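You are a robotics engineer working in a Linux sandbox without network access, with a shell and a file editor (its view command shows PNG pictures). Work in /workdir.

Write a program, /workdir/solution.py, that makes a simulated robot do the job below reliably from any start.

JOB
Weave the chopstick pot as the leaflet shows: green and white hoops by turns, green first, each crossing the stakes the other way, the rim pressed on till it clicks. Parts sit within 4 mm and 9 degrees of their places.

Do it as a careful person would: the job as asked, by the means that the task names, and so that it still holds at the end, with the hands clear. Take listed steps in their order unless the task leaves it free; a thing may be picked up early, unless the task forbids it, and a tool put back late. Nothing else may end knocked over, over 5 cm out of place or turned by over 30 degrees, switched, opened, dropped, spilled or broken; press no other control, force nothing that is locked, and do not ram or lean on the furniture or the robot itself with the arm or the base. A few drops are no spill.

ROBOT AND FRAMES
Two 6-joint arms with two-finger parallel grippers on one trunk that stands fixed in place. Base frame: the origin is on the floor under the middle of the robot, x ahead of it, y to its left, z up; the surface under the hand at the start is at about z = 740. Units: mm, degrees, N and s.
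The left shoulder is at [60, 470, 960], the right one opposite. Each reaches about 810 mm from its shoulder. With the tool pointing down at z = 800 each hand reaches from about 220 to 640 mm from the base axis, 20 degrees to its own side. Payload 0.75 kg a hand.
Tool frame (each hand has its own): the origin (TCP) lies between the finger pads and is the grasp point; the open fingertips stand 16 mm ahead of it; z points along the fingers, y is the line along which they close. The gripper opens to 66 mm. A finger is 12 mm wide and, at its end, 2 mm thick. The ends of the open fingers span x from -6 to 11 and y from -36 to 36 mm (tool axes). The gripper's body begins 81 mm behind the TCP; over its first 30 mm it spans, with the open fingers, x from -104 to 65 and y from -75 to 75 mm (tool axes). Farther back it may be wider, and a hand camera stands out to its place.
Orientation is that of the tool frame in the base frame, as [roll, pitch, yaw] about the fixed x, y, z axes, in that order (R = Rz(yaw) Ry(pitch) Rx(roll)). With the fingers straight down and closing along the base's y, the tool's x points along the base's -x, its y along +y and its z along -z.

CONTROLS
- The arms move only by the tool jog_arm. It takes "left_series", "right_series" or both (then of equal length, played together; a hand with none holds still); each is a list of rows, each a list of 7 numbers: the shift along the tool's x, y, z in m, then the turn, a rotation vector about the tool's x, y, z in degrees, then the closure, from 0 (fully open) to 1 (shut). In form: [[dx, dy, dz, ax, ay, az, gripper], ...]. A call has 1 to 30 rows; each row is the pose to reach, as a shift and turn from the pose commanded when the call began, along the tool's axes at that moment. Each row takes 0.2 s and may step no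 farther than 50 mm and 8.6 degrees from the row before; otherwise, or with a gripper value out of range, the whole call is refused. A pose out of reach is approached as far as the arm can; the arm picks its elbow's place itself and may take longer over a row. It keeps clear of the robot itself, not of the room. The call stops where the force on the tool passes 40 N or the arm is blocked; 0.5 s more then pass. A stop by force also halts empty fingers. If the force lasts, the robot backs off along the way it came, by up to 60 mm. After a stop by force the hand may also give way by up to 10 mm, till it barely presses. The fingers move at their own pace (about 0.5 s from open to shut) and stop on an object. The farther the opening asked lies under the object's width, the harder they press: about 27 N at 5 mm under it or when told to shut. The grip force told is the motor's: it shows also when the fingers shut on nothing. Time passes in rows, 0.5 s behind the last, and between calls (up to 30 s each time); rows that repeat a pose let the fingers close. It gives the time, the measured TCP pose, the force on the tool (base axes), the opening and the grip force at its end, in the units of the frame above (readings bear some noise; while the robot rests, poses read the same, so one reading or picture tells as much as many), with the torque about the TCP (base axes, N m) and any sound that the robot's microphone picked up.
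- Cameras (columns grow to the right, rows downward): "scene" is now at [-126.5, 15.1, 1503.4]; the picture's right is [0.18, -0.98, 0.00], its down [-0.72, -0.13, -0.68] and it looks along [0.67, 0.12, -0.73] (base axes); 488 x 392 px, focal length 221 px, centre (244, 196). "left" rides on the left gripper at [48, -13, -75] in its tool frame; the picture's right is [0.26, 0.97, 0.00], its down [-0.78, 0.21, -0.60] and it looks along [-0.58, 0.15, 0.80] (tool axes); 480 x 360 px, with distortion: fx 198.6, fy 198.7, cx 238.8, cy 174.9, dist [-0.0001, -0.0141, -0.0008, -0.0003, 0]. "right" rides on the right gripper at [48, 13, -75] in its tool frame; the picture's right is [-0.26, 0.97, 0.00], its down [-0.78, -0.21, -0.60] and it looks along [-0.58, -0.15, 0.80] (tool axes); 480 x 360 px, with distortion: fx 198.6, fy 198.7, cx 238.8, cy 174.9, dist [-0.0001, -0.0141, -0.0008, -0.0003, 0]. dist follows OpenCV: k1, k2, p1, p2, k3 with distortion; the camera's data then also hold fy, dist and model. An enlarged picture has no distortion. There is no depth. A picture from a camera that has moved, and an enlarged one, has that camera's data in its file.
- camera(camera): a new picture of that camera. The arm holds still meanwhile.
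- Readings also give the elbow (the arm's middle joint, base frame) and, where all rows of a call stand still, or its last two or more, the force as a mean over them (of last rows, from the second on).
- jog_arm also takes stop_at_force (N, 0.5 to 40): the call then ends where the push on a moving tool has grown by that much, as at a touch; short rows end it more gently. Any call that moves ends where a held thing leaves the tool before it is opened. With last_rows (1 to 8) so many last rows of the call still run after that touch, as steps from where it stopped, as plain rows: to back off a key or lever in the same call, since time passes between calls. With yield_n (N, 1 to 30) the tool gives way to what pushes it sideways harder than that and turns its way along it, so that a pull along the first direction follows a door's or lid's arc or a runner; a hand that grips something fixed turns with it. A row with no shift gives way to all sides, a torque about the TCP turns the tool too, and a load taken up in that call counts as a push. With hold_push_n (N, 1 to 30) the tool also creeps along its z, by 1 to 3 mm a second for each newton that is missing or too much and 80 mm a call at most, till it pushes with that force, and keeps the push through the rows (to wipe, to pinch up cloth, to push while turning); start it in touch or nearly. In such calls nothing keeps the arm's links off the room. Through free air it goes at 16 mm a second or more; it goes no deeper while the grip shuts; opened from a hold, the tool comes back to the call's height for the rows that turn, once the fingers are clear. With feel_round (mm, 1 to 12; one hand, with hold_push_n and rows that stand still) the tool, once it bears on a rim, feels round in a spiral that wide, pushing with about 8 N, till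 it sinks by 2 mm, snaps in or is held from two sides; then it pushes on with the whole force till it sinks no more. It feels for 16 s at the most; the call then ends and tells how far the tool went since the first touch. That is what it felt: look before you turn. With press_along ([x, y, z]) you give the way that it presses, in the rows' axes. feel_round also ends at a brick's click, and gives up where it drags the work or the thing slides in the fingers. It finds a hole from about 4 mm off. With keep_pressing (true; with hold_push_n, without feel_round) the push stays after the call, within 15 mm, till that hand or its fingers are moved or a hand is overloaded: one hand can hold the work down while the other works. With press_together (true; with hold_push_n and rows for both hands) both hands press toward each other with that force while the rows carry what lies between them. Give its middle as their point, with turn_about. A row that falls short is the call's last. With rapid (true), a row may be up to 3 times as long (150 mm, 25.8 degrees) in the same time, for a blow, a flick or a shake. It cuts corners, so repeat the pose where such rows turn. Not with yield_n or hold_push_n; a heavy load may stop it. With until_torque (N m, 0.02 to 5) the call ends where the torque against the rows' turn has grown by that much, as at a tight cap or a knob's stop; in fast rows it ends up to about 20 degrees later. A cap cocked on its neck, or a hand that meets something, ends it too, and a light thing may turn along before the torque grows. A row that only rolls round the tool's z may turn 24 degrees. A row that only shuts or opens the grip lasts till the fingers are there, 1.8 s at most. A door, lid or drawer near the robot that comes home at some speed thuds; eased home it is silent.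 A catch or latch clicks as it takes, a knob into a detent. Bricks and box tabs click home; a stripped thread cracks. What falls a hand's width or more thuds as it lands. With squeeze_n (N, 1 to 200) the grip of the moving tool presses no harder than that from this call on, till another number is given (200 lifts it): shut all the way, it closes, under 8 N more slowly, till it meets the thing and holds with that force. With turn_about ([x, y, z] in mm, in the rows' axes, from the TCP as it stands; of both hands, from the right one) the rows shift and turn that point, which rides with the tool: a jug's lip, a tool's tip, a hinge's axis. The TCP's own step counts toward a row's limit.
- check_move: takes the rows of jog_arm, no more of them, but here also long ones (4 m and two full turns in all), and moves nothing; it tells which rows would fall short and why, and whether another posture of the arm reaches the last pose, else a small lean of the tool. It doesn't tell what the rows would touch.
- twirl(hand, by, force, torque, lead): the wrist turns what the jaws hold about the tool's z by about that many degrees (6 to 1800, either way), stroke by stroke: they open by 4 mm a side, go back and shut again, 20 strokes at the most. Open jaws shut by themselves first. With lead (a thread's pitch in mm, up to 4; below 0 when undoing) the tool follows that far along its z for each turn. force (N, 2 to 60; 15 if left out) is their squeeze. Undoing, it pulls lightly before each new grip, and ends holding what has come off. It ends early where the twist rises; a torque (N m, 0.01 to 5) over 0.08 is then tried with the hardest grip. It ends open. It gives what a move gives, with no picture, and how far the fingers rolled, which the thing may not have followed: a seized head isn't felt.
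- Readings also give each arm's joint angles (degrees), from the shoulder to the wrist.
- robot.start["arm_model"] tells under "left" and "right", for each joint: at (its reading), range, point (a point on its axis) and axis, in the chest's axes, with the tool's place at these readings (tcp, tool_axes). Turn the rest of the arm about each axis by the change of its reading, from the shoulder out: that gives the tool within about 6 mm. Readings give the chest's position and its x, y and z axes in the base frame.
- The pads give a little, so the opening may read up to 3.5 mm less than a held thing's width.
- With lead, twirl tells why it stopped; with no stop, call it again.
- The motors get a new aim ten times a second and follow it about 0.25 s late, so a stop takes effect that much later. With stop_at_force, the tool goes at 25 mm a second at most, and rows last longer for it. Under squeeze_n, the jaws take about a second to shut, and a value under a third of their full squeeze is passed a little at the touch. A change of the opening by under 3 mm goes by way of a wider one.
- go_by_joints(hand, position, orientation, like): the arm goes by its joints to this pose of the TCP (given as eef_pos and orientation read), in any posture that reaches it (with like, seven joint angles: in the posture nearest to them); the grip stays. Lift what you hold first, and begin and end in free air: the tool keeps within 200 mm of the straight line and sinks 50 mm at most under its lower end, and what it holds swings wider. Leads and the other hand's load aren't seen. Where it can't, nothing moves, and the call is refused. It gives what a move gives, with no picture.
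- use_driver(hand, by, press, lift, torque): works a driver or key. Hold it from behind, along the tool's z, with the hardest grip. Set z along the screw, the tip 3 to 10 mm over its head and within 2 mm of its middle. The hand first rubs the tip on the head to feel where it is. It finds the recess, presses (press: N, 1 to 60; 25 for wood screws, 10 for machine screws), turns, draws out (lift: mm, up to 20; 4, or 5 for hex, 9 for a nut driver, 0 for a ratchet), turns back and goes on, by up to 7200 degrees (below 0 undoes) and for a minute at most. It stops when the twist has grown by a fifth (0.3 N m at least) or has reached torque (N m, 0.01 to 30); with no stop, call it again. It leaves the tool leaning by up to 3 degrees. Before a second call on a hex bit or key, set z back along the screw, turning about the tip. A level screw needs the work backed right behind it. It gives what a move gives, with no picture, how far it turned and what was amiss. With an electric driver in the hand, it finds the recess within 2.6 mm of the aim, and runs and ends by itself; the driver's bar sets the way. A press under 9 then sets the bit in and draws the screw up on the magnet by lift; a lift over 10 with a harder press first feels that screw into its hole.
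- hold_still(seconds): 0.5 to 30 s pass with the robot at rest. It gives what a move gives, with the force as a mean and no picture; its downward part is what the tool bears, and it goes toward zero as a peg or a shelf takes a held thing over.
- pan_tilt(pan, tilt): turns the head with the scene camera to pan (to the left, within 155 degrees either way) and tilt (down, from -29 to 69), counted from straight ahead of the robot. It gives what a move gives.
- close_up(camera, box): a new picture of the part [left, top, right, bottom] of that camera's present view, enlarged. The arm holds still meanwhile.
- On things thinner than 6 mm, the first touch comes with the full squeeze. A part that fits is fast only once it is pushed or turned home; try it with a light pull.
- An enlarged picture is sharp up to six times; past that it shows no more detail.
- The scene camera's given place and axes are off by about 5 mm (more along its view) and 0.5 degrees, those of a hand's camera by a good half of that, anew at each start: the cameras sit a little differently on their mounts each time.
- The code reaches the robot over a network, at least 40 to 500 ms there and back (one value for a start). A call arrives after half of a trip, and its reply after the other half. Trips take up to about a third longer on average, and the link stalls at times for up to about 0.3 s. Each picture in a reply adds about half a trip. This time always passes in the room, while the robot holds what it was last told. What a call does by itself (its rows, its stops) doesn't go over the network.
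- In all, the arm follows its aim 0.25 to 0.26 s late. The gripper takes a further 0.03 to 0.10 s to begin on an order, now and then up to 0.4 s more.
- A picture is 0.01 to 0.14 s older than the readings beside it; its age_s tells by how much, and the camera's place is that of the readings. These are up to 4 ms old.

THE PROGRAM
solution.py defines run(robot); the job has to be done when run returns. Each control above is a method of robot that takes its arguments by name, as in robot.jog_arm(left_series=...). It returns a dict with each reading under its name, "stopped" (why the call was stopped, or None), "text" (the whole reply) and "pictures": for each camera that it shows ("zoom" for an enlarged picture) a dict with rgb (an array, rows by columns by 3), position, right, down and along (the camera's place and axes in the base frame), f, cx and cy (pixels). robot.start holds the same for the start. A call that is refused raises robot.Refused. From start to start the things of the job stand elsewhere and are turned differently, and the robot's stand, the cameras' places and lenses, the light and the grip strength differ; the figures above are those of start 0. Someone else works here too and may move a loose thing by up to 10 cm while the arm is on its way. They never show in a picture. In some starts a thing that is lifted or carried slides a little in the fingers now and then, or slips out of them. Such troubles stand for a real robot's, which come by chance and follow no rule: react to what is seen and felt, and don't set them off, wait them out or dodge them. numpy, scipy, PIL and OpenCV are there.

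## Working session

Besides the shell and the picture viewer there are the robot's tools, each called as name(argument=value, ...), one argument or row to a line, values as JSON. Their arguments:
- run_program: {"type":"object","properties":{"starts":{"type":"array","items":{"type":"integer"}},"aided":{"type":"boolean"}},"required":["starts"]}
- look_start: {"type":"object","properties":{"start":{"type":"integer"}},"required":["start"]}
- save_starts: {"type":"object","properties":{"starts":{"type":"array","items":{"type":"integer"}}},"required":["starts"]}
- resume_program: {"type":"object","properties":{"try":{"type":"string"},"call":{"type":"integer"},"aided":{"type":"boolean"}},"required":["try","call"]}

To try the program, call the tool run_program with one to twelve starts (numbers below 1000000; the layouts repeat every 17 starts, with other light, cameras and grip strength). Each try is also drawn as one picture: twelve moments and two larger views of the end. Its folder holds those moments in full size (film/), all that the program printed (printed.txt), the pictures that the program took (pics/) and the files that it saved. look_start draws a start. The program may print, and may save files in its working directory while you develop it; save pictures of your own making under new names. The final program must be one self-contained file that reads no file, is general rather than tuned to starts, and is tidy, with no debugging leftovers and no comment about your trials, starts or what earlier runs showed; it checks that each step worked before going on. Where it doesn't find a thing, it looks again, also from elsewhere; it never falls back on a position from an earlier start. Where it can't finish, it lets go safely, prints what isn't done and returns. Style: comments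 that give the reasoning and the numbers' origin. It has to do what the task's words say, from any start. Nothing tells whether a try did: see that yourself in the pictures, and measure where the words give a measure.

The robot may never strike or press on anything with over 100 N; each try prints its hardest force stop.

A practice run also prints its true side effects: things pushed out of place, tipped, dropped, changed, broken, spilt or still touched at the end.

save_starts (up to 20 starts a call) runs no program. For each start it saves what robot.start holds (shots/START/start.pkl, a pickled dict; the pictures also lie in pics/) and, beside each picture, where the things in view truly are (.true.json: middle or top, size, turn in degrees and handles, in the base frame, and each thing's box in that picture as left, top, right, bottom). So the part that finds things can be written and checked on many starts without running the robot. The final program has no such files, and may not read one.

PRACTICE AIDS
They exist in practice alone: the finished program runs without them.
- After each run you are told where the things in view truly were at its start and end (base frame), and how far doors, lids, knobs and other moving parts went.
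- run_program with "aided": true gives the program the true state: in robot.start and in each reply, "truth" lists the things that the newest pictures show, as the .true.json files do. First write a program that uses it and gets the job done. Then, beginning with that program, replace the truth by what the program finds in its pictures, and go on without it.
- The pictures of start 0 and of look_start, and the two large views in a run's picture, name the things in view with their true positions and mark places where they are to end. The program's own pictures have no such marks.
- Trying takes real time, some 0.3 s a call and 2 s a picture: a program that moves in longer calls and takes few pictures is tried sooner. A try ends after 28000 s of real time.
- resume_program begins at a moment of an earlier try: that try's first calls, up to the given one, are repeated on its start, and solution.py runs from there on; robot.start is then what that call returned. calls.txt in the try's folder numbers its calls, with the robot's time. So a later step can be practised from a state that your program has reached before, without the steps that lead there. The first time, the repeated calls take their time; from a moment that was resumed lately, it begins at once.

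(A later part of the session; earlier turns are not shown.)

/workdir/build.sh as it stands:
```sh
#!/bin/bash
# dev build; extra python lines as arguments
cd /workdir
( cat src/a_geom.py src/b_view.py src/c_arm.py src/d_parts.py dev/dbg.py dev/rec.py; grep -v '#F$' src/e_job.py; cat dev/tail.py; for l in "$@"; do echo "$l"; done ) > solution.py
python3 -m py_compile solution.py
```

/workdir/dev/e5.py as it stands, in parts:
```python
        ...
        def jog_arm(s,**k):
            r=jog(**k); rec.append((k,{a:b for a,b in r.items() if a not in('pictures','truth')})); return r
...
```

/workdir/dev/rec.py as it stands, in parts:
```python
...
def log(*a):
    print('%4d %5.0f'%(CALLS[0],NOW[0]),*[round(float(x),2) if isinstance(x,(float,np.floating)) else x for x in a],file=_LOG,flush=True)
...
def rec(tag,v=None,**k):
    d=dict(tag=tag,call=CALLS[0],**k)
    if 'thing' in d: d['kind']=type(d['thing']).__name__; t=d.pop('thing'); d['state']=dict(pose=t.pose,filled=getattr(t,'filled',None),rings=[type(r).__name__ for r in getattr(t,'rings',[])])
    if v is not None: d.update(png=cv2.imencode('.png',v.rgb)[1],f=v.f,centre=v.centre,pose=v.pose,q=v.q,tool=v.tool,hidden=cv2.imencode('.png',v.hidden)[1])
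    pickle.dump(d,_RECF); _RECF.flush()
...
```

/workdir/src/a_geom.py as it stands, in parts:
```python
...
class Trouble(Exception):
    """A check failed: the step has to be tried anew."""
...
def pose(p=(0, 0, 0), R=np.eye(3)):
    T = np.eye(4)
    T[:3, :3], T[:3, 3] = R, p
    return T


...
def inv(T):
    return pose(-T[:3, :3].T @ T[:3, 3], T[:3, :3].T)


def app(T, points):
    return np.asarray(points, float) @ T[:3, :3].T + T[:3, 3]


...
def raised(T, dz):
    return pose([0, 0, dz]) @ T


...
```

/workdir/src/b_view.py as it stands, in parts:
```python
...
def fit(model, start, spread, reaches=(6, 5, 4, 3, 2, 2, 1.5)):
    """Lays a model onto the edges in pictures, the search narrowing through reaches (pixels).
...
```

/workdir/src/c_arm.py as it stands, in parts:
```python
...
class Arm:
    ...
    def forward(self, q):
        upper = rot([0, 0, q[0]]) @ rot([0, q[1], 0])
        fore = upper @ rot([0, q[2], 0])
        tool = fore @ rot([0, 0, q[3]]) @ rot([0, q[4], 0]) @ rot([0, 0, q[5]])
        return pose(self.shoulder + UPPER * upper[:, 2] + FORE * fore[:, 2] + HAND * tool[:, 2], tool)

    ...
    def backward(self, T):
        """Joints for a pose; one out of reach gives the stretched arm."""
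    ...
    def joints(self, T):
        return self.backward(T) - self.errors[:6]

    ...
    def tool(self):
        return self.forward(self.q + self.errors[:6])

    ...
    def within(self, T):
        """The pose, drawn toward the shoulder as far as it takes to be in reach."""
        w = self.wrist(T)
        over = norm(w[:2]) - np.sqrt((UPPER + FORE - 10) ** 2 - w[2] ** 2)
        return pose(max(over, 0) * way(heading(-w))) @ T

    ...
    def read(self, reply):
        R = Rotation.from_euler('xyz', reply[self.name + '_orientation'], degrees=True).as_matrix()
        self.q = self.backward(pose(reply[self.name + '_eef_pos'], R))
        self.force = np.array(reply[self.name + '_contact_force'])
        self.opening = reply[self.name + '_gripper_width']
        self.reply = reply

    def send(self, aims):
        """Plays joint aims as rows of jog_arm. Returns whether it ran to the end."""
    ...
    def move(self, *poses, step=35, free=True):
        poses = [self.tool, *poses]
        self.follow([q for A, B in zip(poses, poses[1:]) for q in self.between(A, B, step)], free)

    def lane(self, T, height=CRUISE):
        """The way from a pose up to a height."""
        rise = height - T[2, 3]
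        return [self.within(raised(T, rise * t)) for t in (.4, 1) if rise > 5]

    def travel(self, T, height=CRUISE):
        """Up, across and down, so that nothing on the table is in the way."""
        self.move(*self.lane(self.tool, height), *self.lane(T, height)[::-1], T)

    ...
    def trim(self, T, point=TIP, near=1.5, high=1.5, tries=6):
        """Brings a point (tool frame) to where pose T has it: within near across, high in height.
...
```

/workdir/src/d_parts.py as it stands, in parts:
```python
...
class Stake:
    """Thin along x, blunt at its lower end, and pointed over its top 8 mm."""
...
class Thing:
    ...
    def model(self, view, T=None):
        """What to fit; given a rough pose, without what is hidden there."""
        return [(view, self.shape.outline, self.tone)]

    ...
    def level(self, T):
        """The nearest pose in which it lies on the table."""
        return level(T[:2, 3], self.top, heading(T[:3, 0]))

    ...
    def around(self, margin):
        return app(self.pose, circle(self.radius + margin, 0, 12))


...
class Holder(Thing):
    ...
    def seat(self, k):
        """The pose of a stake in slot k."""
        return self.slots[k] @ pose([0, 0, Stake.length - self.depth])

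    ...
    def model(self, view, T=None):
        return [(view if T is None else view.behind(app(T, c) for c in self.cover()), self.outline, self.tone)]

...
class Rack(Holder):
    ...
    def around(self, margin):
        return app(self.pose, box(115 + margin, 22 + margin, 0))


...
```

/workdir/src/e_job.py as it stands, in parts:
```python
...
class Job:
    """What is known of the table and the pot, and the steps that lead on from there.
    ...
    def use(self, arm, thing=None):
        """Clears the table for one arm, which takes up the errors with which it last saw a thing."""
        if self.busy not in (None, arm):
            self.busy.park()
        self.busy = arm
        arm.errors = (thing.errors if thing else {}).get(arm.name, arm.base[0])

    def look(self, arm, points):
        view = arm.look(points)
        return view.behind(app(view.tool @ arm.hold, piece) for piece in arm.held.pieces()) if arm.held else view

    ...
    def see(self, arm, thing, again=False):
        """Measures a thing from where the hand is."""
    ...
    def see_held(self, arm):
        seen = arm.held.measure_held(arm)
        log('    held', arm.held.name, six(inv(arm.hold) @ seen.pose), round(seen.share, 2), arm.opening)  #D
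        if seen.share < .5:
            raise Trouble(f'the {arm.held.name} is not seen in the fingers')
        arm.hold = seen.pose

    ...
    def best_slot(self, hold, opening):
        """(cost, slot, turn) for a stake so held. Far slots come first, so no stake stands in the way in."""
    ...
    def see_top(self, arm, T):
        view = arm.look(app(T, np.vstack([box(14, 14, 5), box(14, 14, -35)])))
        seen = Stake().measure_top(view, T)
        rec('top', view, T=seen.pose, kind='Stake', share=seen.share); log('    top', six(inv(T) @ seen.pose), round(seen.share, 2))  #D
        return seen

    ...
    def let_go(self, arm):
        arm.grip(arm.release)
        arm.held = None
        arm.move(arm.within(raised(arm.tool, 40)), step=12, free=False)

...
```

```bash
cd /workdir && cat dev/e7.py | head -110; cat dev/e9.py; ls runs/*/ | head -80; nproc; free -g
```

```text
REC=[]
def rec(tag,v=None,**k):
    d=dict(tag=tag,**k)
    if v is not None: d.update(rgb=v.rgb,f=v.f,centre=v.centre,pose=v.pose,q=v.q,tool=v.tool,hidden=np.packbits(v.hidden))
    REC.append(d)
FOOT=np.vstack([moved(slot(k),SLOT) for k in range(8)]+[BEVEL])
def find_foot(v,T,half=60):
    g=np.arange(-half-50,half+50.1,.5); X,Y=np.meshgrid(g,g)
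    uv=v.pixel(app(T,np.stack([X,Y,0*X],-1))); im=v.at(v.log,uv).mean(2)
    dark=np.clip(cv2.morphologyEx(im,cv2.MORPH_BLACKHAT,np.ones((15,15))),0,.4)*v.shows(uv)
    best=(-1,)
    for sc in (.92,.96,1,1.04,1.08):
        for yaw in range(0,45,3):
            k=np.zeros((201,201),np.float32)
            for i in range(8): cv2.fillConvexPoly(k,np.int32((app(spin(yaw)@slot(i),box(2,6,0))[:,:2]*sc*2+100)*16),1,shift=4)
            k-=cv2.GaussianBlur(k,(0,0),6); k/=abs(k).sum()
            m=cv2.filter2D(dark.astype(np.float32),-1,k,borderType=cv2.BORDER_CONSTANT); j=np.unravel_index(m.argmax(),m.shape)
            if m[j]>best[0]: best=(m[j],sc,yaw,j)
    m,sc,yaw,j=best
    X=T@level([g[j[1]],g[j[0]]],0,yaw); X[:3,3]=v.place+(X[:3,3]-v.place)/sc
    return X
def fit_foot(v,T,spread=(10,10,10,4,4,4)): return fit([v],lambda T,v:FOOT,T,spread,(8,6,4,3,2,2,1.5,1.5))
def ball(c,r): return np.array(c)+r*np.array([[1,0,0],[-1,0,0],[0,1,0],[0,-1,0],[.7,.7,0],[-.7,.7,0],[.7,-.7,0],[-.7,-.7,0]])
def calib(L,foot):
    az=L.bearing(foot); F=pose(foot)
    for i,(dy,pit,dz) in enumerate(((0,0,160),(90,0,160),(0,-15,100),(-90,0,160))):
        R=down(az+dy,pit); L.move(pose(F[:3,3]-R[:,2]*dz,R))
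        v=L.look(ball(F[:3,3],90 if i<2 else 65))
        G,s=fit_foot(v,F) if i>1 else (F,0)
        if s<.7:
            G=find_foot(v,F); G=G@spin(-45*round(heading((inv(F)@G)[:3,0])/45)); G,s=fit_foot(v,G)
        F=L.calibrate(v,G,766,foot if i==0 else None); rec('cal',v,T=F,s=s,err=L.errors.copy()); print('cal',six(G),s,L.errors)
    return level(F[:2,3],766,heading(F[:3,0]))
def stake_marks(lo,hi):
    def f(T,v):
        m=STAKE.outline(T,v); return m[(m[:,2]>=lo)&(m[:,2]<=hi)]
    return f
def shifted(S,z):
    "marks function for a frame z up the stake"
    return
def job(robot):
    L=Arm(robot,'left'); Rr=Arm(robot,'right')
    tr=robot.start['truth']
    foot=np.array([t for t in tr if 'foot' in t['name']][0]['centre'])+[0,0,13]
    Rr.move(pose([330,-400,1000],down(180)))
    L.move(raised(L.tool,max(0,1000-L.tool[2,3])))
    F=calib(L,foot)
    stakes=sorted([t for t in tr if 'stake' in t['name']],key=lambda t:-t['centre'][1])
    order=sorted(range(8),key=lambda k:-norm((F@slot(k))[:2,3]-L.shoulder[:2]))
    UP=pose([0,0,139])
    def at_grip(lo,hi):
        f=stake_marks(lo,hi); return lambda T,v: moved(inv(UP),f(T@inv(UP),v))
    for n,(st,k) in enumerate(list(zip(stakes,order))[:NST]):
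        S=level(st['centre'],746,st['yaw'])@UP     # frame at the grip
        G=min([pose(R=down(a)) for a in (90,-90)],key=lambda G:abs(L.backward(S@G)[5]))
        L.closure=1-22/66
        L.move(raised(L.tool,max(0,940-L.tool[2,3])),raised(S@G,55))
        v=L.look(ball(app(S,[0,0,5]),25)); m=at_grip(105,151)(S,v)
        P=np.array([S@pose([x,y,0]) for x in np.arange(-9,9.1,.75) for y in np.arange(-8,8.1,2)])
        c=v.contrast(m,P,BRIGHT,3); S1=P[c.argmax()]
        S2,s=fit([v],at_grip(105,151),S1,(3,3,.7,1,1.5,3),(10,6,4,3,2,2),BRIGHT); rec('rack',v,T=S2@inv(UP),s=s)
        print(n,'rack',six(inv(S)@S2),c.max(),s)
        S3=level(S2[:2,3],S[2,3],st['yaw'])
        L.move(raised(S3@G,32)); L.trim(raised(S3@G,32),[0,0,16],1.5,2)
        L.move(S3@G,step=15); L.trim(S3@G,[0,0,5],1.2,1.2,3)
        H=inv(L.tool)@S3; L.grip(0,4); print('  grip',L.opening,six(H@G))
        H=pose([H[0,3],0,H[2,3]])@inv(G)
        L.move(raised(S3@G,30),step=12,free=False); L.move(raised(S3@G,160))
        goal=min([F@slot(k)@spin(a)@UP for a in (0,180)],key=lambda X:abs(L.backward(X@inv(H))[5])); a=heading((inv(F@slot(k))@goal)[:3,0])
        L.move(raised(goal@inv(H),145),raised(goal@inv(H),20))
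        for attempt in range(3):
            v=L.look(ball(F[:3,3],58)); tip=app(H,[0,0,-139]); v2=L.look(app(v.tool,tip+[3,0,-8]))
            both=[v,v2]; v2.pose=v.pose
            X=v.tool@H; m=at_grip(0,120)(X,v)
            P=np.array([bump(X,[x,0,0,t,0,0]) for x in np.arange(-3,3.1,.5) for t in np.arange(-4,4.1,.5)])
            X,s=fit(both,at_grip(0,120),P[v.contrast(m,P,np.array([-1,1.5,0]),2).argmax()],(1,1.5,.7,3,.7,1),(8,6,4,3,2,2)); H2=inv(v.tool)@X
            v.hide(app(X@inv(UP),STAKE.corners))
            F2,s2=fit_foot(v,F); rec('hover',v,T=X@inv(UP),F=F2,s=s,s2=s2); rec('tip',v2,T=X@inv(UP))
            print('  held',six(inv(H)@H2),round(s,2),'foot',six(inv(F)@F2),round(s2,2)); H=H2; tip=app(H,[0,0,-139])
            goal=F2@slot(k)@spin(a)@UP@inv(H); out=-way(L.bearing(goal[:3,3]))
            t0=L.reply['time_s']; T=pose(out*.38*3+[0,0,3])@goal; L.move(T,step=10); ok=L.trim(T,tip)
            e=lambda: app(inv(F2@slot(k)),app(L.tool,tip))
            print('  trim',ok,round(L.reply['time_s']-t0,1),e(),L.force)
            r=norm(goal[:2,3]-L.shoulder[:2])
            L.follow([L.q+[0,np.degrees(9/r)*t,0,0,0,0] for t in (.33,.66,1)],free=False); print('  in',e(),L.force)
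            if e()[2]<-2.5: break
            L.move(raised(goal,15),free=False)
        for d in (14,20,24,28,34):
            L.move(raised(goal,-d),step=5,free=False); print('  d',d,e(),L.force,L.q-L.backward(L.aim),L.opening,[l for l in L.reply['text'].split('\n') if 'sound' in l or 'click' in l])
            rec('press',q=L.q,aim=L.backward(L.aim),F=L.force,d=d,text=L.reply['text'])
        if n%2:
            L.move(raised(goal,-10),step=5,free=False); print('  pull',e(),L.force)
        L.grip(10,3); L.move(raised(L.tool,50),step=15,free=False)
        v=L.look(np.vstack([ball(F[:3,3],55),ball(F[:3,3]+[0,0,130],40)])); F3,s=fit_foot(v,F); rec('after',v,F=F3,s=s); print('  after',six(inv(F)@F3),s)
        F=level(F3[:2,3],766,heading(F3[:3,0]))
    L.grip(66)
    for dy in (0,90,-90):
        L.move(pose(F[:3,3]+[0,0,200],down(L.bearing(F[:3,3])+dy))); v=L.look(np.vstack([ball(F[:3,3],55),ball(F[:3,3]+[0,0,130],45)])); rec('pot',v,F=F)
NST=4
def run(robot):
    try: job(robot)
    finally: pickle.dump(REC,open('rec.pkl','wb'))
def locate(v,kind,near,half=120):
    for c,T in v.search(kind,near,half)[:4]:
        T,s=kind.refine(v,T)
        if s>.6: return T,s
    return None,0
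def study(A,kind,p,views=((0,300),(80,260),(-80,260),(0,240))):
    F=None
    for turn,dist in views:
        A.move(A.vantage(p,dist,turn)); v=A.look(ball(p,110 if F is None else 75))
        G,s=locate(v,kind,p)
        if G is None: log('miss',kind.name,turn); rec('miss',v); continue
        if F is not None: G=G@spin(-kind.period*round(heading((inv(F)@G)[:3,0])/kind.period))
        F=A.calibrate(v,G,kind.top,p if F is None else None); p=F[:3,3]; rec('cal',v,T=F,s=s); log('cal',kind.name,six(G),round(s,2),A.errors)
    return level(F[:2,3],kind.top,heading(F[:3,0]))
def stake_marks(lo,hi):
    def f(T,v):
        m=STAKE.outline(T,v); return m[(m[:,2]>=lo)&(m[:,2]<=hi)]
    return f
def push(A,force,point=(0,0,16),rows=4):
    _,J=slope_of(lambda q:app(A.forward(q),point),A.q)
    dq=(J.T@force)*180/np.pi/1000/np.array([5.6,5.6,5.6,1e3,1e3,1e3])
    return dq
def job(robot):
    L=Arm(robot,'left'); R=Arm(robot,'right'); tr=robot.start['truth']
    foot=np.array([t for t in tr if 'foot' in t['name']][0]['centre'])+[0,0,13]
    for A in (L,R): A.move(raised(A.tool,max(0,1020-A.tool[2,3])))
    R.move(pose([330,-450,1020],down(180)))
    F=study(L,FOOT,foot)
    stakes=sorted([t for t in tr if 'stake' in t['name']],key=lambda t:-t['centre'][1])
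    mid=np.mean([t['centre'] for t in stakes],0); mid[2]=762
    if norm(F[:2,3]-L.shoulder[:2])>550:
        goal=F[:3,3]+[-25,110,0]; u=unit(goal-F[:3,3])
        for lean in range(0,-45,-5):
            T=pose(F[:3,3]+12*u,down(L.bearing(F[:3,3]),lean))@pose([0,0,-16])
            if L.reaches(raised(T,40),15): break
        L.closure=1-30/66; log('lean',lean)
        L.move(raised(T,40)); L.trim(raised(T,40),[0,0,16],2,2); L.move(raised(T,8),step=12); L.trim(raised(T,8),[0,0,16],2,2); f0=L.force; log('above',L.tool[:3,3]-T[:3,3],f0)
        for d in (0,3,6):
            L.move(raised(T,-d),step=5,free=False); log(d,L.tool[:3,3]-T[:3,3],L.force-f0)
            if L.force[2]-f0[2]>8: break
        z=L.tool[2,3]-T[2,3]-5
        path=[L.joints(pose(u*t+[0,0,z])@T) for t in np.arange(10,111,10)]
        L.follow(path,free=False); log('dragged',L.tool[:3,3]-T[:3,3],L.force-f0,L.reply['stopped'])
        L.move(raised(L.tool,40),free=False)
        F=study(L,FOOT,goal,((0,260),))
    for turn,dist,lean in ((0,330,5),):
        L.move(L.vantage(mid,dist,turn,lean)); v=L.look(np.vstack([ball(t['centre'][:2]+[762],35) for t in stakes])); rec('rack',v,stakes=stakes)
    if norm(F[:2,3]-foot[:2])>50: return
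    st=stakes[0]; UP=pose([0,0,139]); S=level(st['centre'],746,st['yaw'])@UP
    G=min([pose(R=down(a)) for a in (90,-90)],key=lambda G:abs(L.backward(S@G)[5]))
    L.closure=1-22/66; L.move(raised(S@G,55))
    v=L.look(ball(app(S,[0,0,5]),30)); mk=lambda T,v: moved(inv(UP),stake_marks(105,151)(T@inv(UP),v))
    S1=v.scan(mk,[S],grid(12,12,.8),YELLOW,3); S2,s=fit([v],mk,S1,(3,3,.7,1,1.5,3),(6,4,3,2,2),YELLOW); rec('top',v,T=S2@inv(UP)); log('top',six(inv(S)@S2),s)
    S3=level(S2[:2,3],S[2,3],st['yaw']); L.move(raised(S3@G,32)); L.trim(raised(S3@G,32),[0,0,16],1.5,2); L.move(S3@G,step=15); L.trim(S3@G,[0,0,5],1.2,1.2,3); L.grip(0,4)
    L.move(raised(S3@G,30),step=12,free=False); L.move(raised(S3@G,160))
    for a in (0,90):
        L.move(pose([380,60,1050],down(L.bearing(np.array([380,60]))+a))); tip=app(L.tool,[0,0,139])
        R.move(R.vantage(tip,150,0,-45)); v=R.look(ball(tip,35)); rec('tip',v,L=L.tool)
        R.move(pose([330,-300,1020],down(180)))
    L.move(pose([330,450,1060],down(180)))
    white=[t for t in tr if 'hoop' in t['name'] and t['centre'][1]<0][-1]
    study(R,WHITE,np.array(white['centre'])+[0,0,7.])
    p=foot+[20,-170,-12]; R.move(R.vantage(p,350)); v=R.look(ball(p,200)); M,s=locate(v,RIM,p,200); log('rim',six(M),s)
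    M=study(R,RIM,M[:3,3],((0,200),(0,160)))
    az=R.bearing(M[:3,3])
    for lean in range(0,-45,-5):
        T=pose(M[:3,3]+39*way(az+90)-[0,0,10],down(az,lean))@pose([0,0,-16])
        if R.reaches(raised(T,50),15): break
    R.closure=1-34/66; R.move(raised(T,50)); R.trim(raised(T,50),[0,0,16],2,2); rec('rimhover',R.look(ball(M[:3,3],55))); R.move(T,step=12); R.trim(T,[0,0,16],1.5,1.5,3); R.grip(0,4); log('rim held',lean,R.opening)
    H=inv(R.tool)@M
    R.move(raised(T,40),free=False); X=pose([380,-110,1010],down(R.bearing(np.array([380,-110])),-65)); R.move(pose([380,-150,1000],X[:3,:3]@rot([0,45,0])),X); c=(R.tool@H)[:3,3]; rec('rimheld',R.look(ball(c,60)),T=R.tool@H)
    for z in (930,900):
        L.move(pose([370,130,z],down(L.bearing(np.array([370,130])),-55))); v=L.look(ball(c,65)); rec('under',v,T=R.tool@H)
runs/002_start1/:
pics

runs/003_start0/:
calls.txt
film
film.png
pics
printed.txt
solution.py

runs/004_start0/:
calls.txt
film
film.png
pics
printed.txt
solution.py

runs/005_start0/:
calls.txt
film
film.png
pics
printed.txt
solution.py

runs/006_start3/:
calls.txt
film
film.png
log.pkl
pics
printed.txt
solution.py

runs/007_start3/:
calls.txt
film
film.png
pics
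printed.txt
solution.py

runs/007_start8/:
calls.txt
film
film.png
pics
printed.txt
solution.py

runs/008_start14/:
calls.txt
film
film.png
log.pkl
pics
printed.txt
solution.py

runs/008_start3/:
calls.txt
film
film.png
log.pkl
pics
printed.txt
solution.py

runs/008_start8/:
calls.txt
film
film.png
log.pkl
pics
printed.txt
solution.py

runs/009_start3/:
2
               total        used        free      shared  buff/cache   available
Mem:               3           0           3           0           0           3
Swap:              0           0           0
```

```bash
cd /workdir && grep -l pull runs/*/printed.txt; cat runs/011_start3/printed.txt | cut -c1-170 | head -70; head -c 1500 runs/017_start3/calls.txt; sed -n 64,70p runs/017_start3/calls.txt | cut -c1-600
```

```text
runs/011_start3/printed.txt
cal [471.17 209.8  762.96   1.39  -1.48   3.02] 0.90625 [  0.77  -0.35   0.02  -2.01   0.77   0.02   0.18   0.01  -0.1    0.01  -0.02  -0.02 464.86 206.98   4.25]
cal [463.89 208.91 765.82  -0.64   0.07   4.27] 0.890625 [  0.74  -0.2   -0.17  -1.85   1.2    0.25   1.04  -2.15  -1.87  -0.31  -0.17  -0.15 462.27 209.01   3.96]
cal [463.23 208.72 765.73  -0.06  -0.32   3.98] 0.9709821428571429 [  0.74  -0.34   0.33  -1.79   0.9   -0.13   1.11  -0.93  -2.85  -0.23  -0.21  -0.18 461.42 210.16   4.
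cal [461.41 209.96 766.06   0.13  -0.02   4.34] 0.9486607142857143 [  0.78  -0.27   0.23  -1.83   0.94  -0.14   0.94  -1.12  -2.95  -0.26  -0.19  -0.16 461.7  209.95   4.
0 rack [ 4.03 -2.93  0.02 -0.05  1.41 -0.26] 0.2452229 0.8135593220338984
  grip 1.7 [-0.39  0.02 -0.17  0.2   0.09 -0.16]
  held [ 1.55 -1.45 -0.07 -0.15 -0.08  0.16] 0.92 foot [ 0.06 -0.28  0.09  0.14 -0.02  0.  ] 0.97
  trim True 7.4 [0.92 0.24 2.02] [ 8.3 -4.9 -4.2]
  in [-1.46 -0.1  -4.03] [-12.8   9.2  -0.7]
  d 14 [ -0.38  -0.32 -11.85] [ 14.6 -10.2  -0.6] [ 0.07  1.94 -1.03 -0.19  1.01 -0.05] 1.6 []
  d 20 [  0.75  -0.26 -17.05] [ 0.1 -0.2  4.8] [ 0.07 -0.11 -1.07 -0.32  0.92  0.3 ] 1.6 []
  d 24 [  0.94  -0.15 -21.15] [ 2.7 -0.9  5.3] [ 0.09 -0.2  -0.9  -0.33  0.74  0.3 ] 1.6 []
  d 28 [  3.12  -0.34 -21.75] [12.  -8.7 13.3] [ 0.08 -0.58 -0.89 -0.51  0.61  0.12] 1.7 []
  d 34 [  6.18   0.2  -22.05] [10.3 -6.4 18.2] [ 0.09 -1.17 -0.95 -0.5   0.56  0.31] 1.7 []
  after [-0.63  0.89  0.18  0.13  0.    0.31] 0.8504464285714286
1 rack [ 8.37 -3.49  0.01  0.04 -0.53  0.53] 0.014566235 0.06779661016949153
  grip 1.3 [-0.    0.    0.6   0.29  0.7  -0.07]
  held [ 1.19  0.3   0.13  0.96  0.3  -2.08] 0.95 foot [ 0.18 -0.26  0.19  0.02  0.02 -0.09] 0.93
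  trim True 6.0 [ 0.92 -0.25  2.16] [ 6.  -2.4 -2.7]
  in [-1.55 -0.26 -7.23] [-15.2   8.2  -0.3]
  d 14 [  0.91  -0.85 -12.29] [ 9.9 -5.8  0.3] [ 0.25  1.35 -0.58 -0.43  0.47  0.27] 1.3 []
  d 20 [ -0.34  -0.59 -19.89] [-1.2  0.9  7.6] [-0.01 -0.85  0.01 -0.42  0.04  0.15] 1.3 []
  d 24 [  2.12  -0.83 -20.11] [-12.4   6.5   6.9] [-0.12 -1.01  0.24 -0.32  0.36 -0.08] 1.3 []
  d 28 [  4.17  -3.97 -20.2 ] [12.2 -8.1 17. ] [ 0.12 -1.44 -0.46 -0.39  0.05  0.43] 1.4 []
  d 34 [  6.5   -6.05 -20.71] [ 6.  -3.6 21.6] [ 0.18 -1.8  -0.91 -0.5   0.34  0.35] 1.7 []
  pull [ -0.89   1.39 -12.95] [-3.   1.1 -7.7]
  after [0.02 2.42 0.14 3.79 0.67 0.97] 0.6839729119638827
2 rack [ 8.76 -0.12  0.03 -0.2   1.34 -1.61] 0.2224662 0.7428571428571429
  grip 1.9 [-0.65  0.4  -0.58  0.09  0.21  0.19]
  held [ 1.31 -2.11 -0.05 -1.06 -0.24  0.08] 0.97 foot [-0.22  1.56  0.01  0.09 -0.05  1.88] 0.92
  trim True 5.9 [0.92 0.91 2.6 ] [ 5.7 -5.5  3.2]
  in [1.79 0.89 2.45] [-12.6   7.5   6.8]
  held [ 0.2  -1.1  -0.09  0.5   0.12  0.48] 1.0 foot [ 0.01  1.57  0.04  0.07 -0.13  1.92] 0.93
  trim True 5.9 [0.61 1.01 2.59] [ 3.9 -2.8  1.6]
  in [1.74 1.34 2.41] [-9.5  6.6  9.9]
  held [ 0.19 -0.75 -0.06  0.37  0.14  0.15] 1.0 foot [-0.09  1.67  0.21  0.12 -0.12  1.92] 0.93
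  trim True 2.5 [0.76 0.69 2.35] [ 1.7 -1.1  5.4]
  in [1.12 0.78 2.06] [-2.4  2.6 11.1]
  d 14 [  1.14  -1.13 -13.7 ] [ 2.2 -1.7  5.9] [ 0.1  -0.4  -0.76 -0.42  0.72  0.19] 1.6 []
  d 20 [  0.83  -1.3  -19.87] [ 4.5 -5.   8.6] [-0.2  -0.37 -0.78 -0.48  0.78  0.14] 1.6 []
  d 24 [  2.18   0.33 -19.82] [ 13.2 -12.    3.9] [-0.17  0.96 -0.69 -0.51  0.64 -0.07] 1.6 []
  d 28 [  4.29   3.41 -20.29] [10.1 -7.3 17.2] [-0.05 -1.31 -0.64 -0.32  0.24  0.04] 1.7 []
  d 34 [  5.24   5.35 -20.49] [ 1.8 -1.6 17.8] [-0.08 -1.89 -0.79 -0.28  0.46 -0.06] 1.6 []
  after [ 0.19  1.34  0.27  0.13 -0.1   2.15] 0.8191964285714286
3 rack [10.78  0.32  0.01 -0.39 -0.1  -0.13] 0.04155719 0.14285714285714285
  grip 1.6 [ 0.89  0.46  0.69  0.04  0.05 -0.26]
  held [ 1.08 -2.33 -0.06 -0.91 -0.27  0.11] 0.95 foot [ 0.28 -0.3   0.13  0.01 -0.05 -0.03] 0.88
  trim True 4.5 [ 0.44 -0.99  2.79] [-3.4  1.  -1.1]
  in [-0.03 -0.19 -0.47] [-3.7  2.1  8. ]
  held [ 0.39 -1.59 -0.11  0.74  0.13  0.42] 1.0 foot [ 0.1  -0.24  0.16  0.06 -0.03 -0.02] 0.91
  trim True 5.7 [-0.07 -1.47  3.36] [ 1.5 -1.7 -1.5]
  in [-1.03  2.26 -4.45] [-5.8  3.4  2.3]
  d 14 [ -0.54   2.35 -14.75] [ 2.9 -1.3  5.1] [-0.04 -0.63 -0.14 -0.53  0.32  0.24] 1.6 []
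  d 20 [ -0.46   2.25 -21.06] [1.  0.7 5.6] [-0.03 -0.69  0.03 -0.3   0.11  0.22] 1.6 []
  d 24 [ -1.24   0.58 -22.35] [-13.6   7.6   2.6] [-0.07 -0.68  0.33 -0.42  0.59  0.22] 1.6 []
  d 28 [  0.46  -2.52 -22.94] [10.  -6.8 15.2] [-0.16 -0.9  -0.87 -0.54  0.61  0.32] 1.6 []
  d 34 [ -0.    -7.6  -23.52] [10.6 -4.9 19.3] [-0.04 -1.47 -0.99 -0.49  0.32  0.22] 1.6 []
  pull [  0.47   3.4  -16.49] [ 0.1  0.7 -9.7]
  after [-0.29 -0.21 -1.4   3.47 -1.   -0.27] 0.2700892857142857
1 1.3 s jog_arm
2 2.8 s jog_arm
3 7.3 s jog_arm
4 11.4 s jog_arm
5 11.8 s close_up
6 12.3 s close_up
7 19.3 s jog_arm
8 19.7 s close_up
9 25.8 s jog_arm
10 26.2 s close_up
11 33.6 s jog_arm
12 36.4 s jog_arm
13 36.8 s close_up
14 42.9 s jog_arm
15 43.3 s close_up
16 49.0 s jog_arm
17 54.1 s jog_arm
18 54.4 s close_up
19 55.0 s close_up
20 61.5 s jog_arm
21 61.9 s close_up
22 67.6 s jog_arm
23 67.9 s close_up
24 75.9 s jog_arm
25 78.6 s jog_arm
26 79.0 s close_up
27 86.2 s jog_arm
28 86.6 s close_up
29 94.1 s jog_arm
30 94.5 s close_up
31 102.9 s jog_arm
32 103.2 s close_up
33 110.9 s jog_arm
34 111.2 s close_up
35 116.4 s jog_arm
36 116.8 s close_up
37 121.6 s jog_arm
38 122.0 s close_up
39 126.2 s jog_arm
40 126.5 s close_up
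41 131.1 s jog_arm
42 131.4 s close_up
43 137.7 s jog_arm
44 138.3 s close_up
45 145.7 s jog_arm
46 150.5 s jog_arm
47 150.9 s close_up
48 158.3 s jog_arm
49 162.2 s jog_arm
50 162.6 s close_up
51 163.5 s close_up
52 165.4 s jog_arm
53 167.4 s jog_arm
54 169.2 s jog_arm
55 171.5 s jog_arm
56 171.8 s close_up
57 172.3 s close_up
58 179.5 s jog_arm
59 179.8 s close_up
60 184.0 s jog_arm
61 184.3 s close_up
62 184.9 s close_up
63 186.2 s close_up
64 188.7 s jog_arm
65 190.2 s jog_arm
66 191.6 s jog_arm
67 192.0 s close_up
68 192.5 s close_up
69 193.5 s close_up
70 195.9 s jog_arm
71 197.3 s jog_arm
72 198.8 s jog_arm
73 200.3 s jog_arm
74 201.7 s jog_arm
75 202.1 s close_up
76 202.6 s close_up
77 203.7 s close_up
78 206.4 s jog_arm
79 208.7 s jog_arm
80 21064 188.7 s jog_arm
65 190.2 s jog_arm
66 191.6 s jog_arm
67 192.0 s close_up
68 192.5 s close_up
69 193.5 s close_up
70 195.9 s jog_arm
```

```bash
cd /workdir && cat > dev/e10.py <<'EOF'
def plant(self):
    arm, pot = self.left, self.pot
    cost, k, turn = self.best_slot(arm.hold, arm.release)
    def goal(height): return pot.pose @ pot.slots[k] @ level((0, 0), Stake.length + height, turn) @ inv(arm.hold)
    def end(): return app(inv(pot.pose @ pot.slots[k]) @ arm.tool @ arm.hold, Stake.end)
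    self.use(arm, pot)
    aloft = goal(pot.tips + 15)
    arm.travel(arm.within(aloft), aloft[2, 3])
    self.see(arm, pot)
    arm.move(*arm.lane(goal(20), aloft[2, 3])[::-1], goal(20))
    self.see_held(arm); self.see(arm, pot)
    if not pot.filled:
        q0=arm.q.copy(); mid=q0-arm.lag.mean(0); arm.send([mid]*2)
        P=pot.pose.copy(); err=arm.errors.copy()
        for j,seq in ((0,[1,2,3,4,5,6,7,6,5,4,3,2,1,0,-1,-2,-3,-4,0,4,0,-4,0]),(4,[1,2,3,4,5,6,7,8,7,6,5,4,3,2,1,0,-1,-2,-3,-4,-5,-6,0,6,0,-6,0]),(3,[2,4,6,8,6,4,2,0,-2,-4,-6,0]),(1,[-5,-10,-12,-14,-16,-18,-20,-10,0,4,8,10,12,14,16,0]),(2,[-2,-4,-6,-8,-10,-12,-6,0,2,4,6,8,10,0])):
            for s in seq:
                a=mid.copy(); a[j]+=s*.08; arm.send([a])
                v=self.look(arm,pot.around(10)); seen=fit(pot.model(v,P),P,(10,10,10,4,4,5))
                true=P@inv(seen.pose)@v.tool@arm.hold
                log('J',j,round(s*.08,2),arm.q-q0,'model',app(inv(P)@arm.tool@arm.hold,Stake.end),'seen',app(inv(P)@true,Stake.end))
                rec('J',None,j=j,aim=a,q=arm.q.copy(),seen=inv(v.tool)@seen.pose)
        self.see_held(arm); self.see(arm, pot)
    point = app(arm.hold, Stake.end)
    off=[(0,0),(2,0),(-2,0),(0,2.2),(1.8,-1.8),(-2.5,1),(0,0),(0,0)][len(pot.filled)]
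    T=pose((pot.pose@pot.slots[k])[:3,:3]@[*off,0])@goal(6)
    arm.move(T,step=8); arm.trim(T,point,near=.8,high=1.5,tries=3)
    self.see_held(arm); self.see(arm, pot); log('   before',off,end())
    t0=NOW[0]
    r=arm.robot.jog_arm(left_series=[[0,0,0,0,0,0,arm.closure]]*3,hold_push_n=8,feel_round=4,press_along=(arm.tool[:3,:3].T@[0,0,-1]).tolist())
    arm.read(r); log('   felt',NOW[0]-t0,end(),arm.force,r['stopped'],[l for l in r['text'].split('\n') if 'right_' not in l and 'left_' not in l][:6])
    arm.aim=arm.forward(arm.q)
    self.see(arm,pot); self.see_held(arm); log('   after',end())
    if end()[2]>-10:
        arm.move(goal(10),free=False); raise Trouble('miss')
    self.let_go(arm); pot.filled.add(k)
    T=raised(arm.tool,20); X=arm.forward(arm.joints(T)); arm.read(arm.robot.go_by_joints(hand='left',position=X[:3,3].tolist(),orientation=Rotation.from_matrix(X[:3,:3]).as_euler('xyz',degrees=True).tolist())); arm.aim=X
    log('   byjoints',NOW[0],arm.q-arm.backward(X))
    self.see(arm, pot); self.see_top(arm, pot.pose @ pot.seat(k))
Job.plant=plant
EOF
./build.sh "STOP_AFTER=lambda job: len(job.pot.filled)>=6" "RESUME=('017_start3',57)" "$(cat dev/e10.py)"
```

```text
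(no output)
```

resume_program(
  try="017_start3",
  call=57,
)

```text
start 3: the program ran to its end; ended at 733 s after 485 calls; force stops 0; side effects: pot stake is still touched; picture: runs/018_start3/film.png
truly, at the start (base frame, mm): wooden pot foot middle [465.0, 210.0, 753.0], turned 4.0 degrees; bamboo stake middle [331.0, 222.0, 821.0], turned -115.0 degrees; bamboo stake middle [321.0, 200.0, 821.0], turned -115.0 degrees; bamboo stake middle [307.0, 172.0, 821.0], turned -115.0 degrees; bamboo stake middle [297.0, 149.0, 821.0], turned -115.0 degrees; bamboo stake middle [284.0, 121.0, 821.0], turned -115.0 degrees; bamboo stake middle [273.0, 99.0, 821.0], turned -115.0 degrees; bamboo stake middle [262.0, 73.0, 821.0], turned -115.0 degrees; bamboo stake middle [248.0, 45.0, 821.0], turned -115.0 degrees; strap hoop middle [260.0, 345.0, 747.0], turned -77.0 degrees; strap hoop middle [293.0, -44.0, 747.0], turned -84.0 degrees; strap hoop middle [310.0, 471.0, 747.0], turned 74.0 degrees; strap hoop middle [274.0, -171.0, 747.0], turned -36.0 degrees; strap hoop middle [450.0, 367.0, 747.0], turned 12.0 degrees; strap hoop middle [412.0, -49.0, 747.0], turned 170.0 degrees; strap hoop middle [575.0, 571.0, 747.0], turned -77.0 degrees
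truly, at the end (base frame, mm): wooden pot foot middle [467.0, 210.0, 753.0], turned 4.0 degrees; bamboo stake middle [500.0, 180.0, 841.0], turned -40.0 degrees; bamboo stake middle [326.0, 481.0, 950.0], turned -88.0 degrees; bamboo stake middle [306.0, 173.0, 821.0], turned -115.0 degrees; bamboo stake middle [295.0, 149.0, 821.0], turned -115.0 degrees; bamboo stake middle [283.0, 123.0, 821.0], turned -115.0 degrees; bamboo stake middle [274.0, 102.0, 821.0], turned -115.0 degrees; bamboo stake middle [262.0, 76.0, 821.0], turned -115.0 degrees; bamboo stake middle [250.0, 51.0, 821.0], turned -114.0 degrees; strap hoop middle [260.0, 345.0, 747.0], turned -77.0 degrees; strap hoop middle [293.0, -44.0, 747.0], turned -84.0 degrees; strap hoop middle [310.0, 471.0, 747.0], turned 74.0 degrees; strap hoop middle [274.0, -171.0, 747.0], turned -36.0 degrees; strap hoop middle [450.0, 367.0, 747.0], turned 12.0 degrees; strap hoop middle [412.0, -49.0, 747.0], turned 170.0 degrees; strap hoop middle [575.0, 571.0, 747.0], turned -77.0 degrees
miss
miss
miss
miss
calls 542 time 733.3
```

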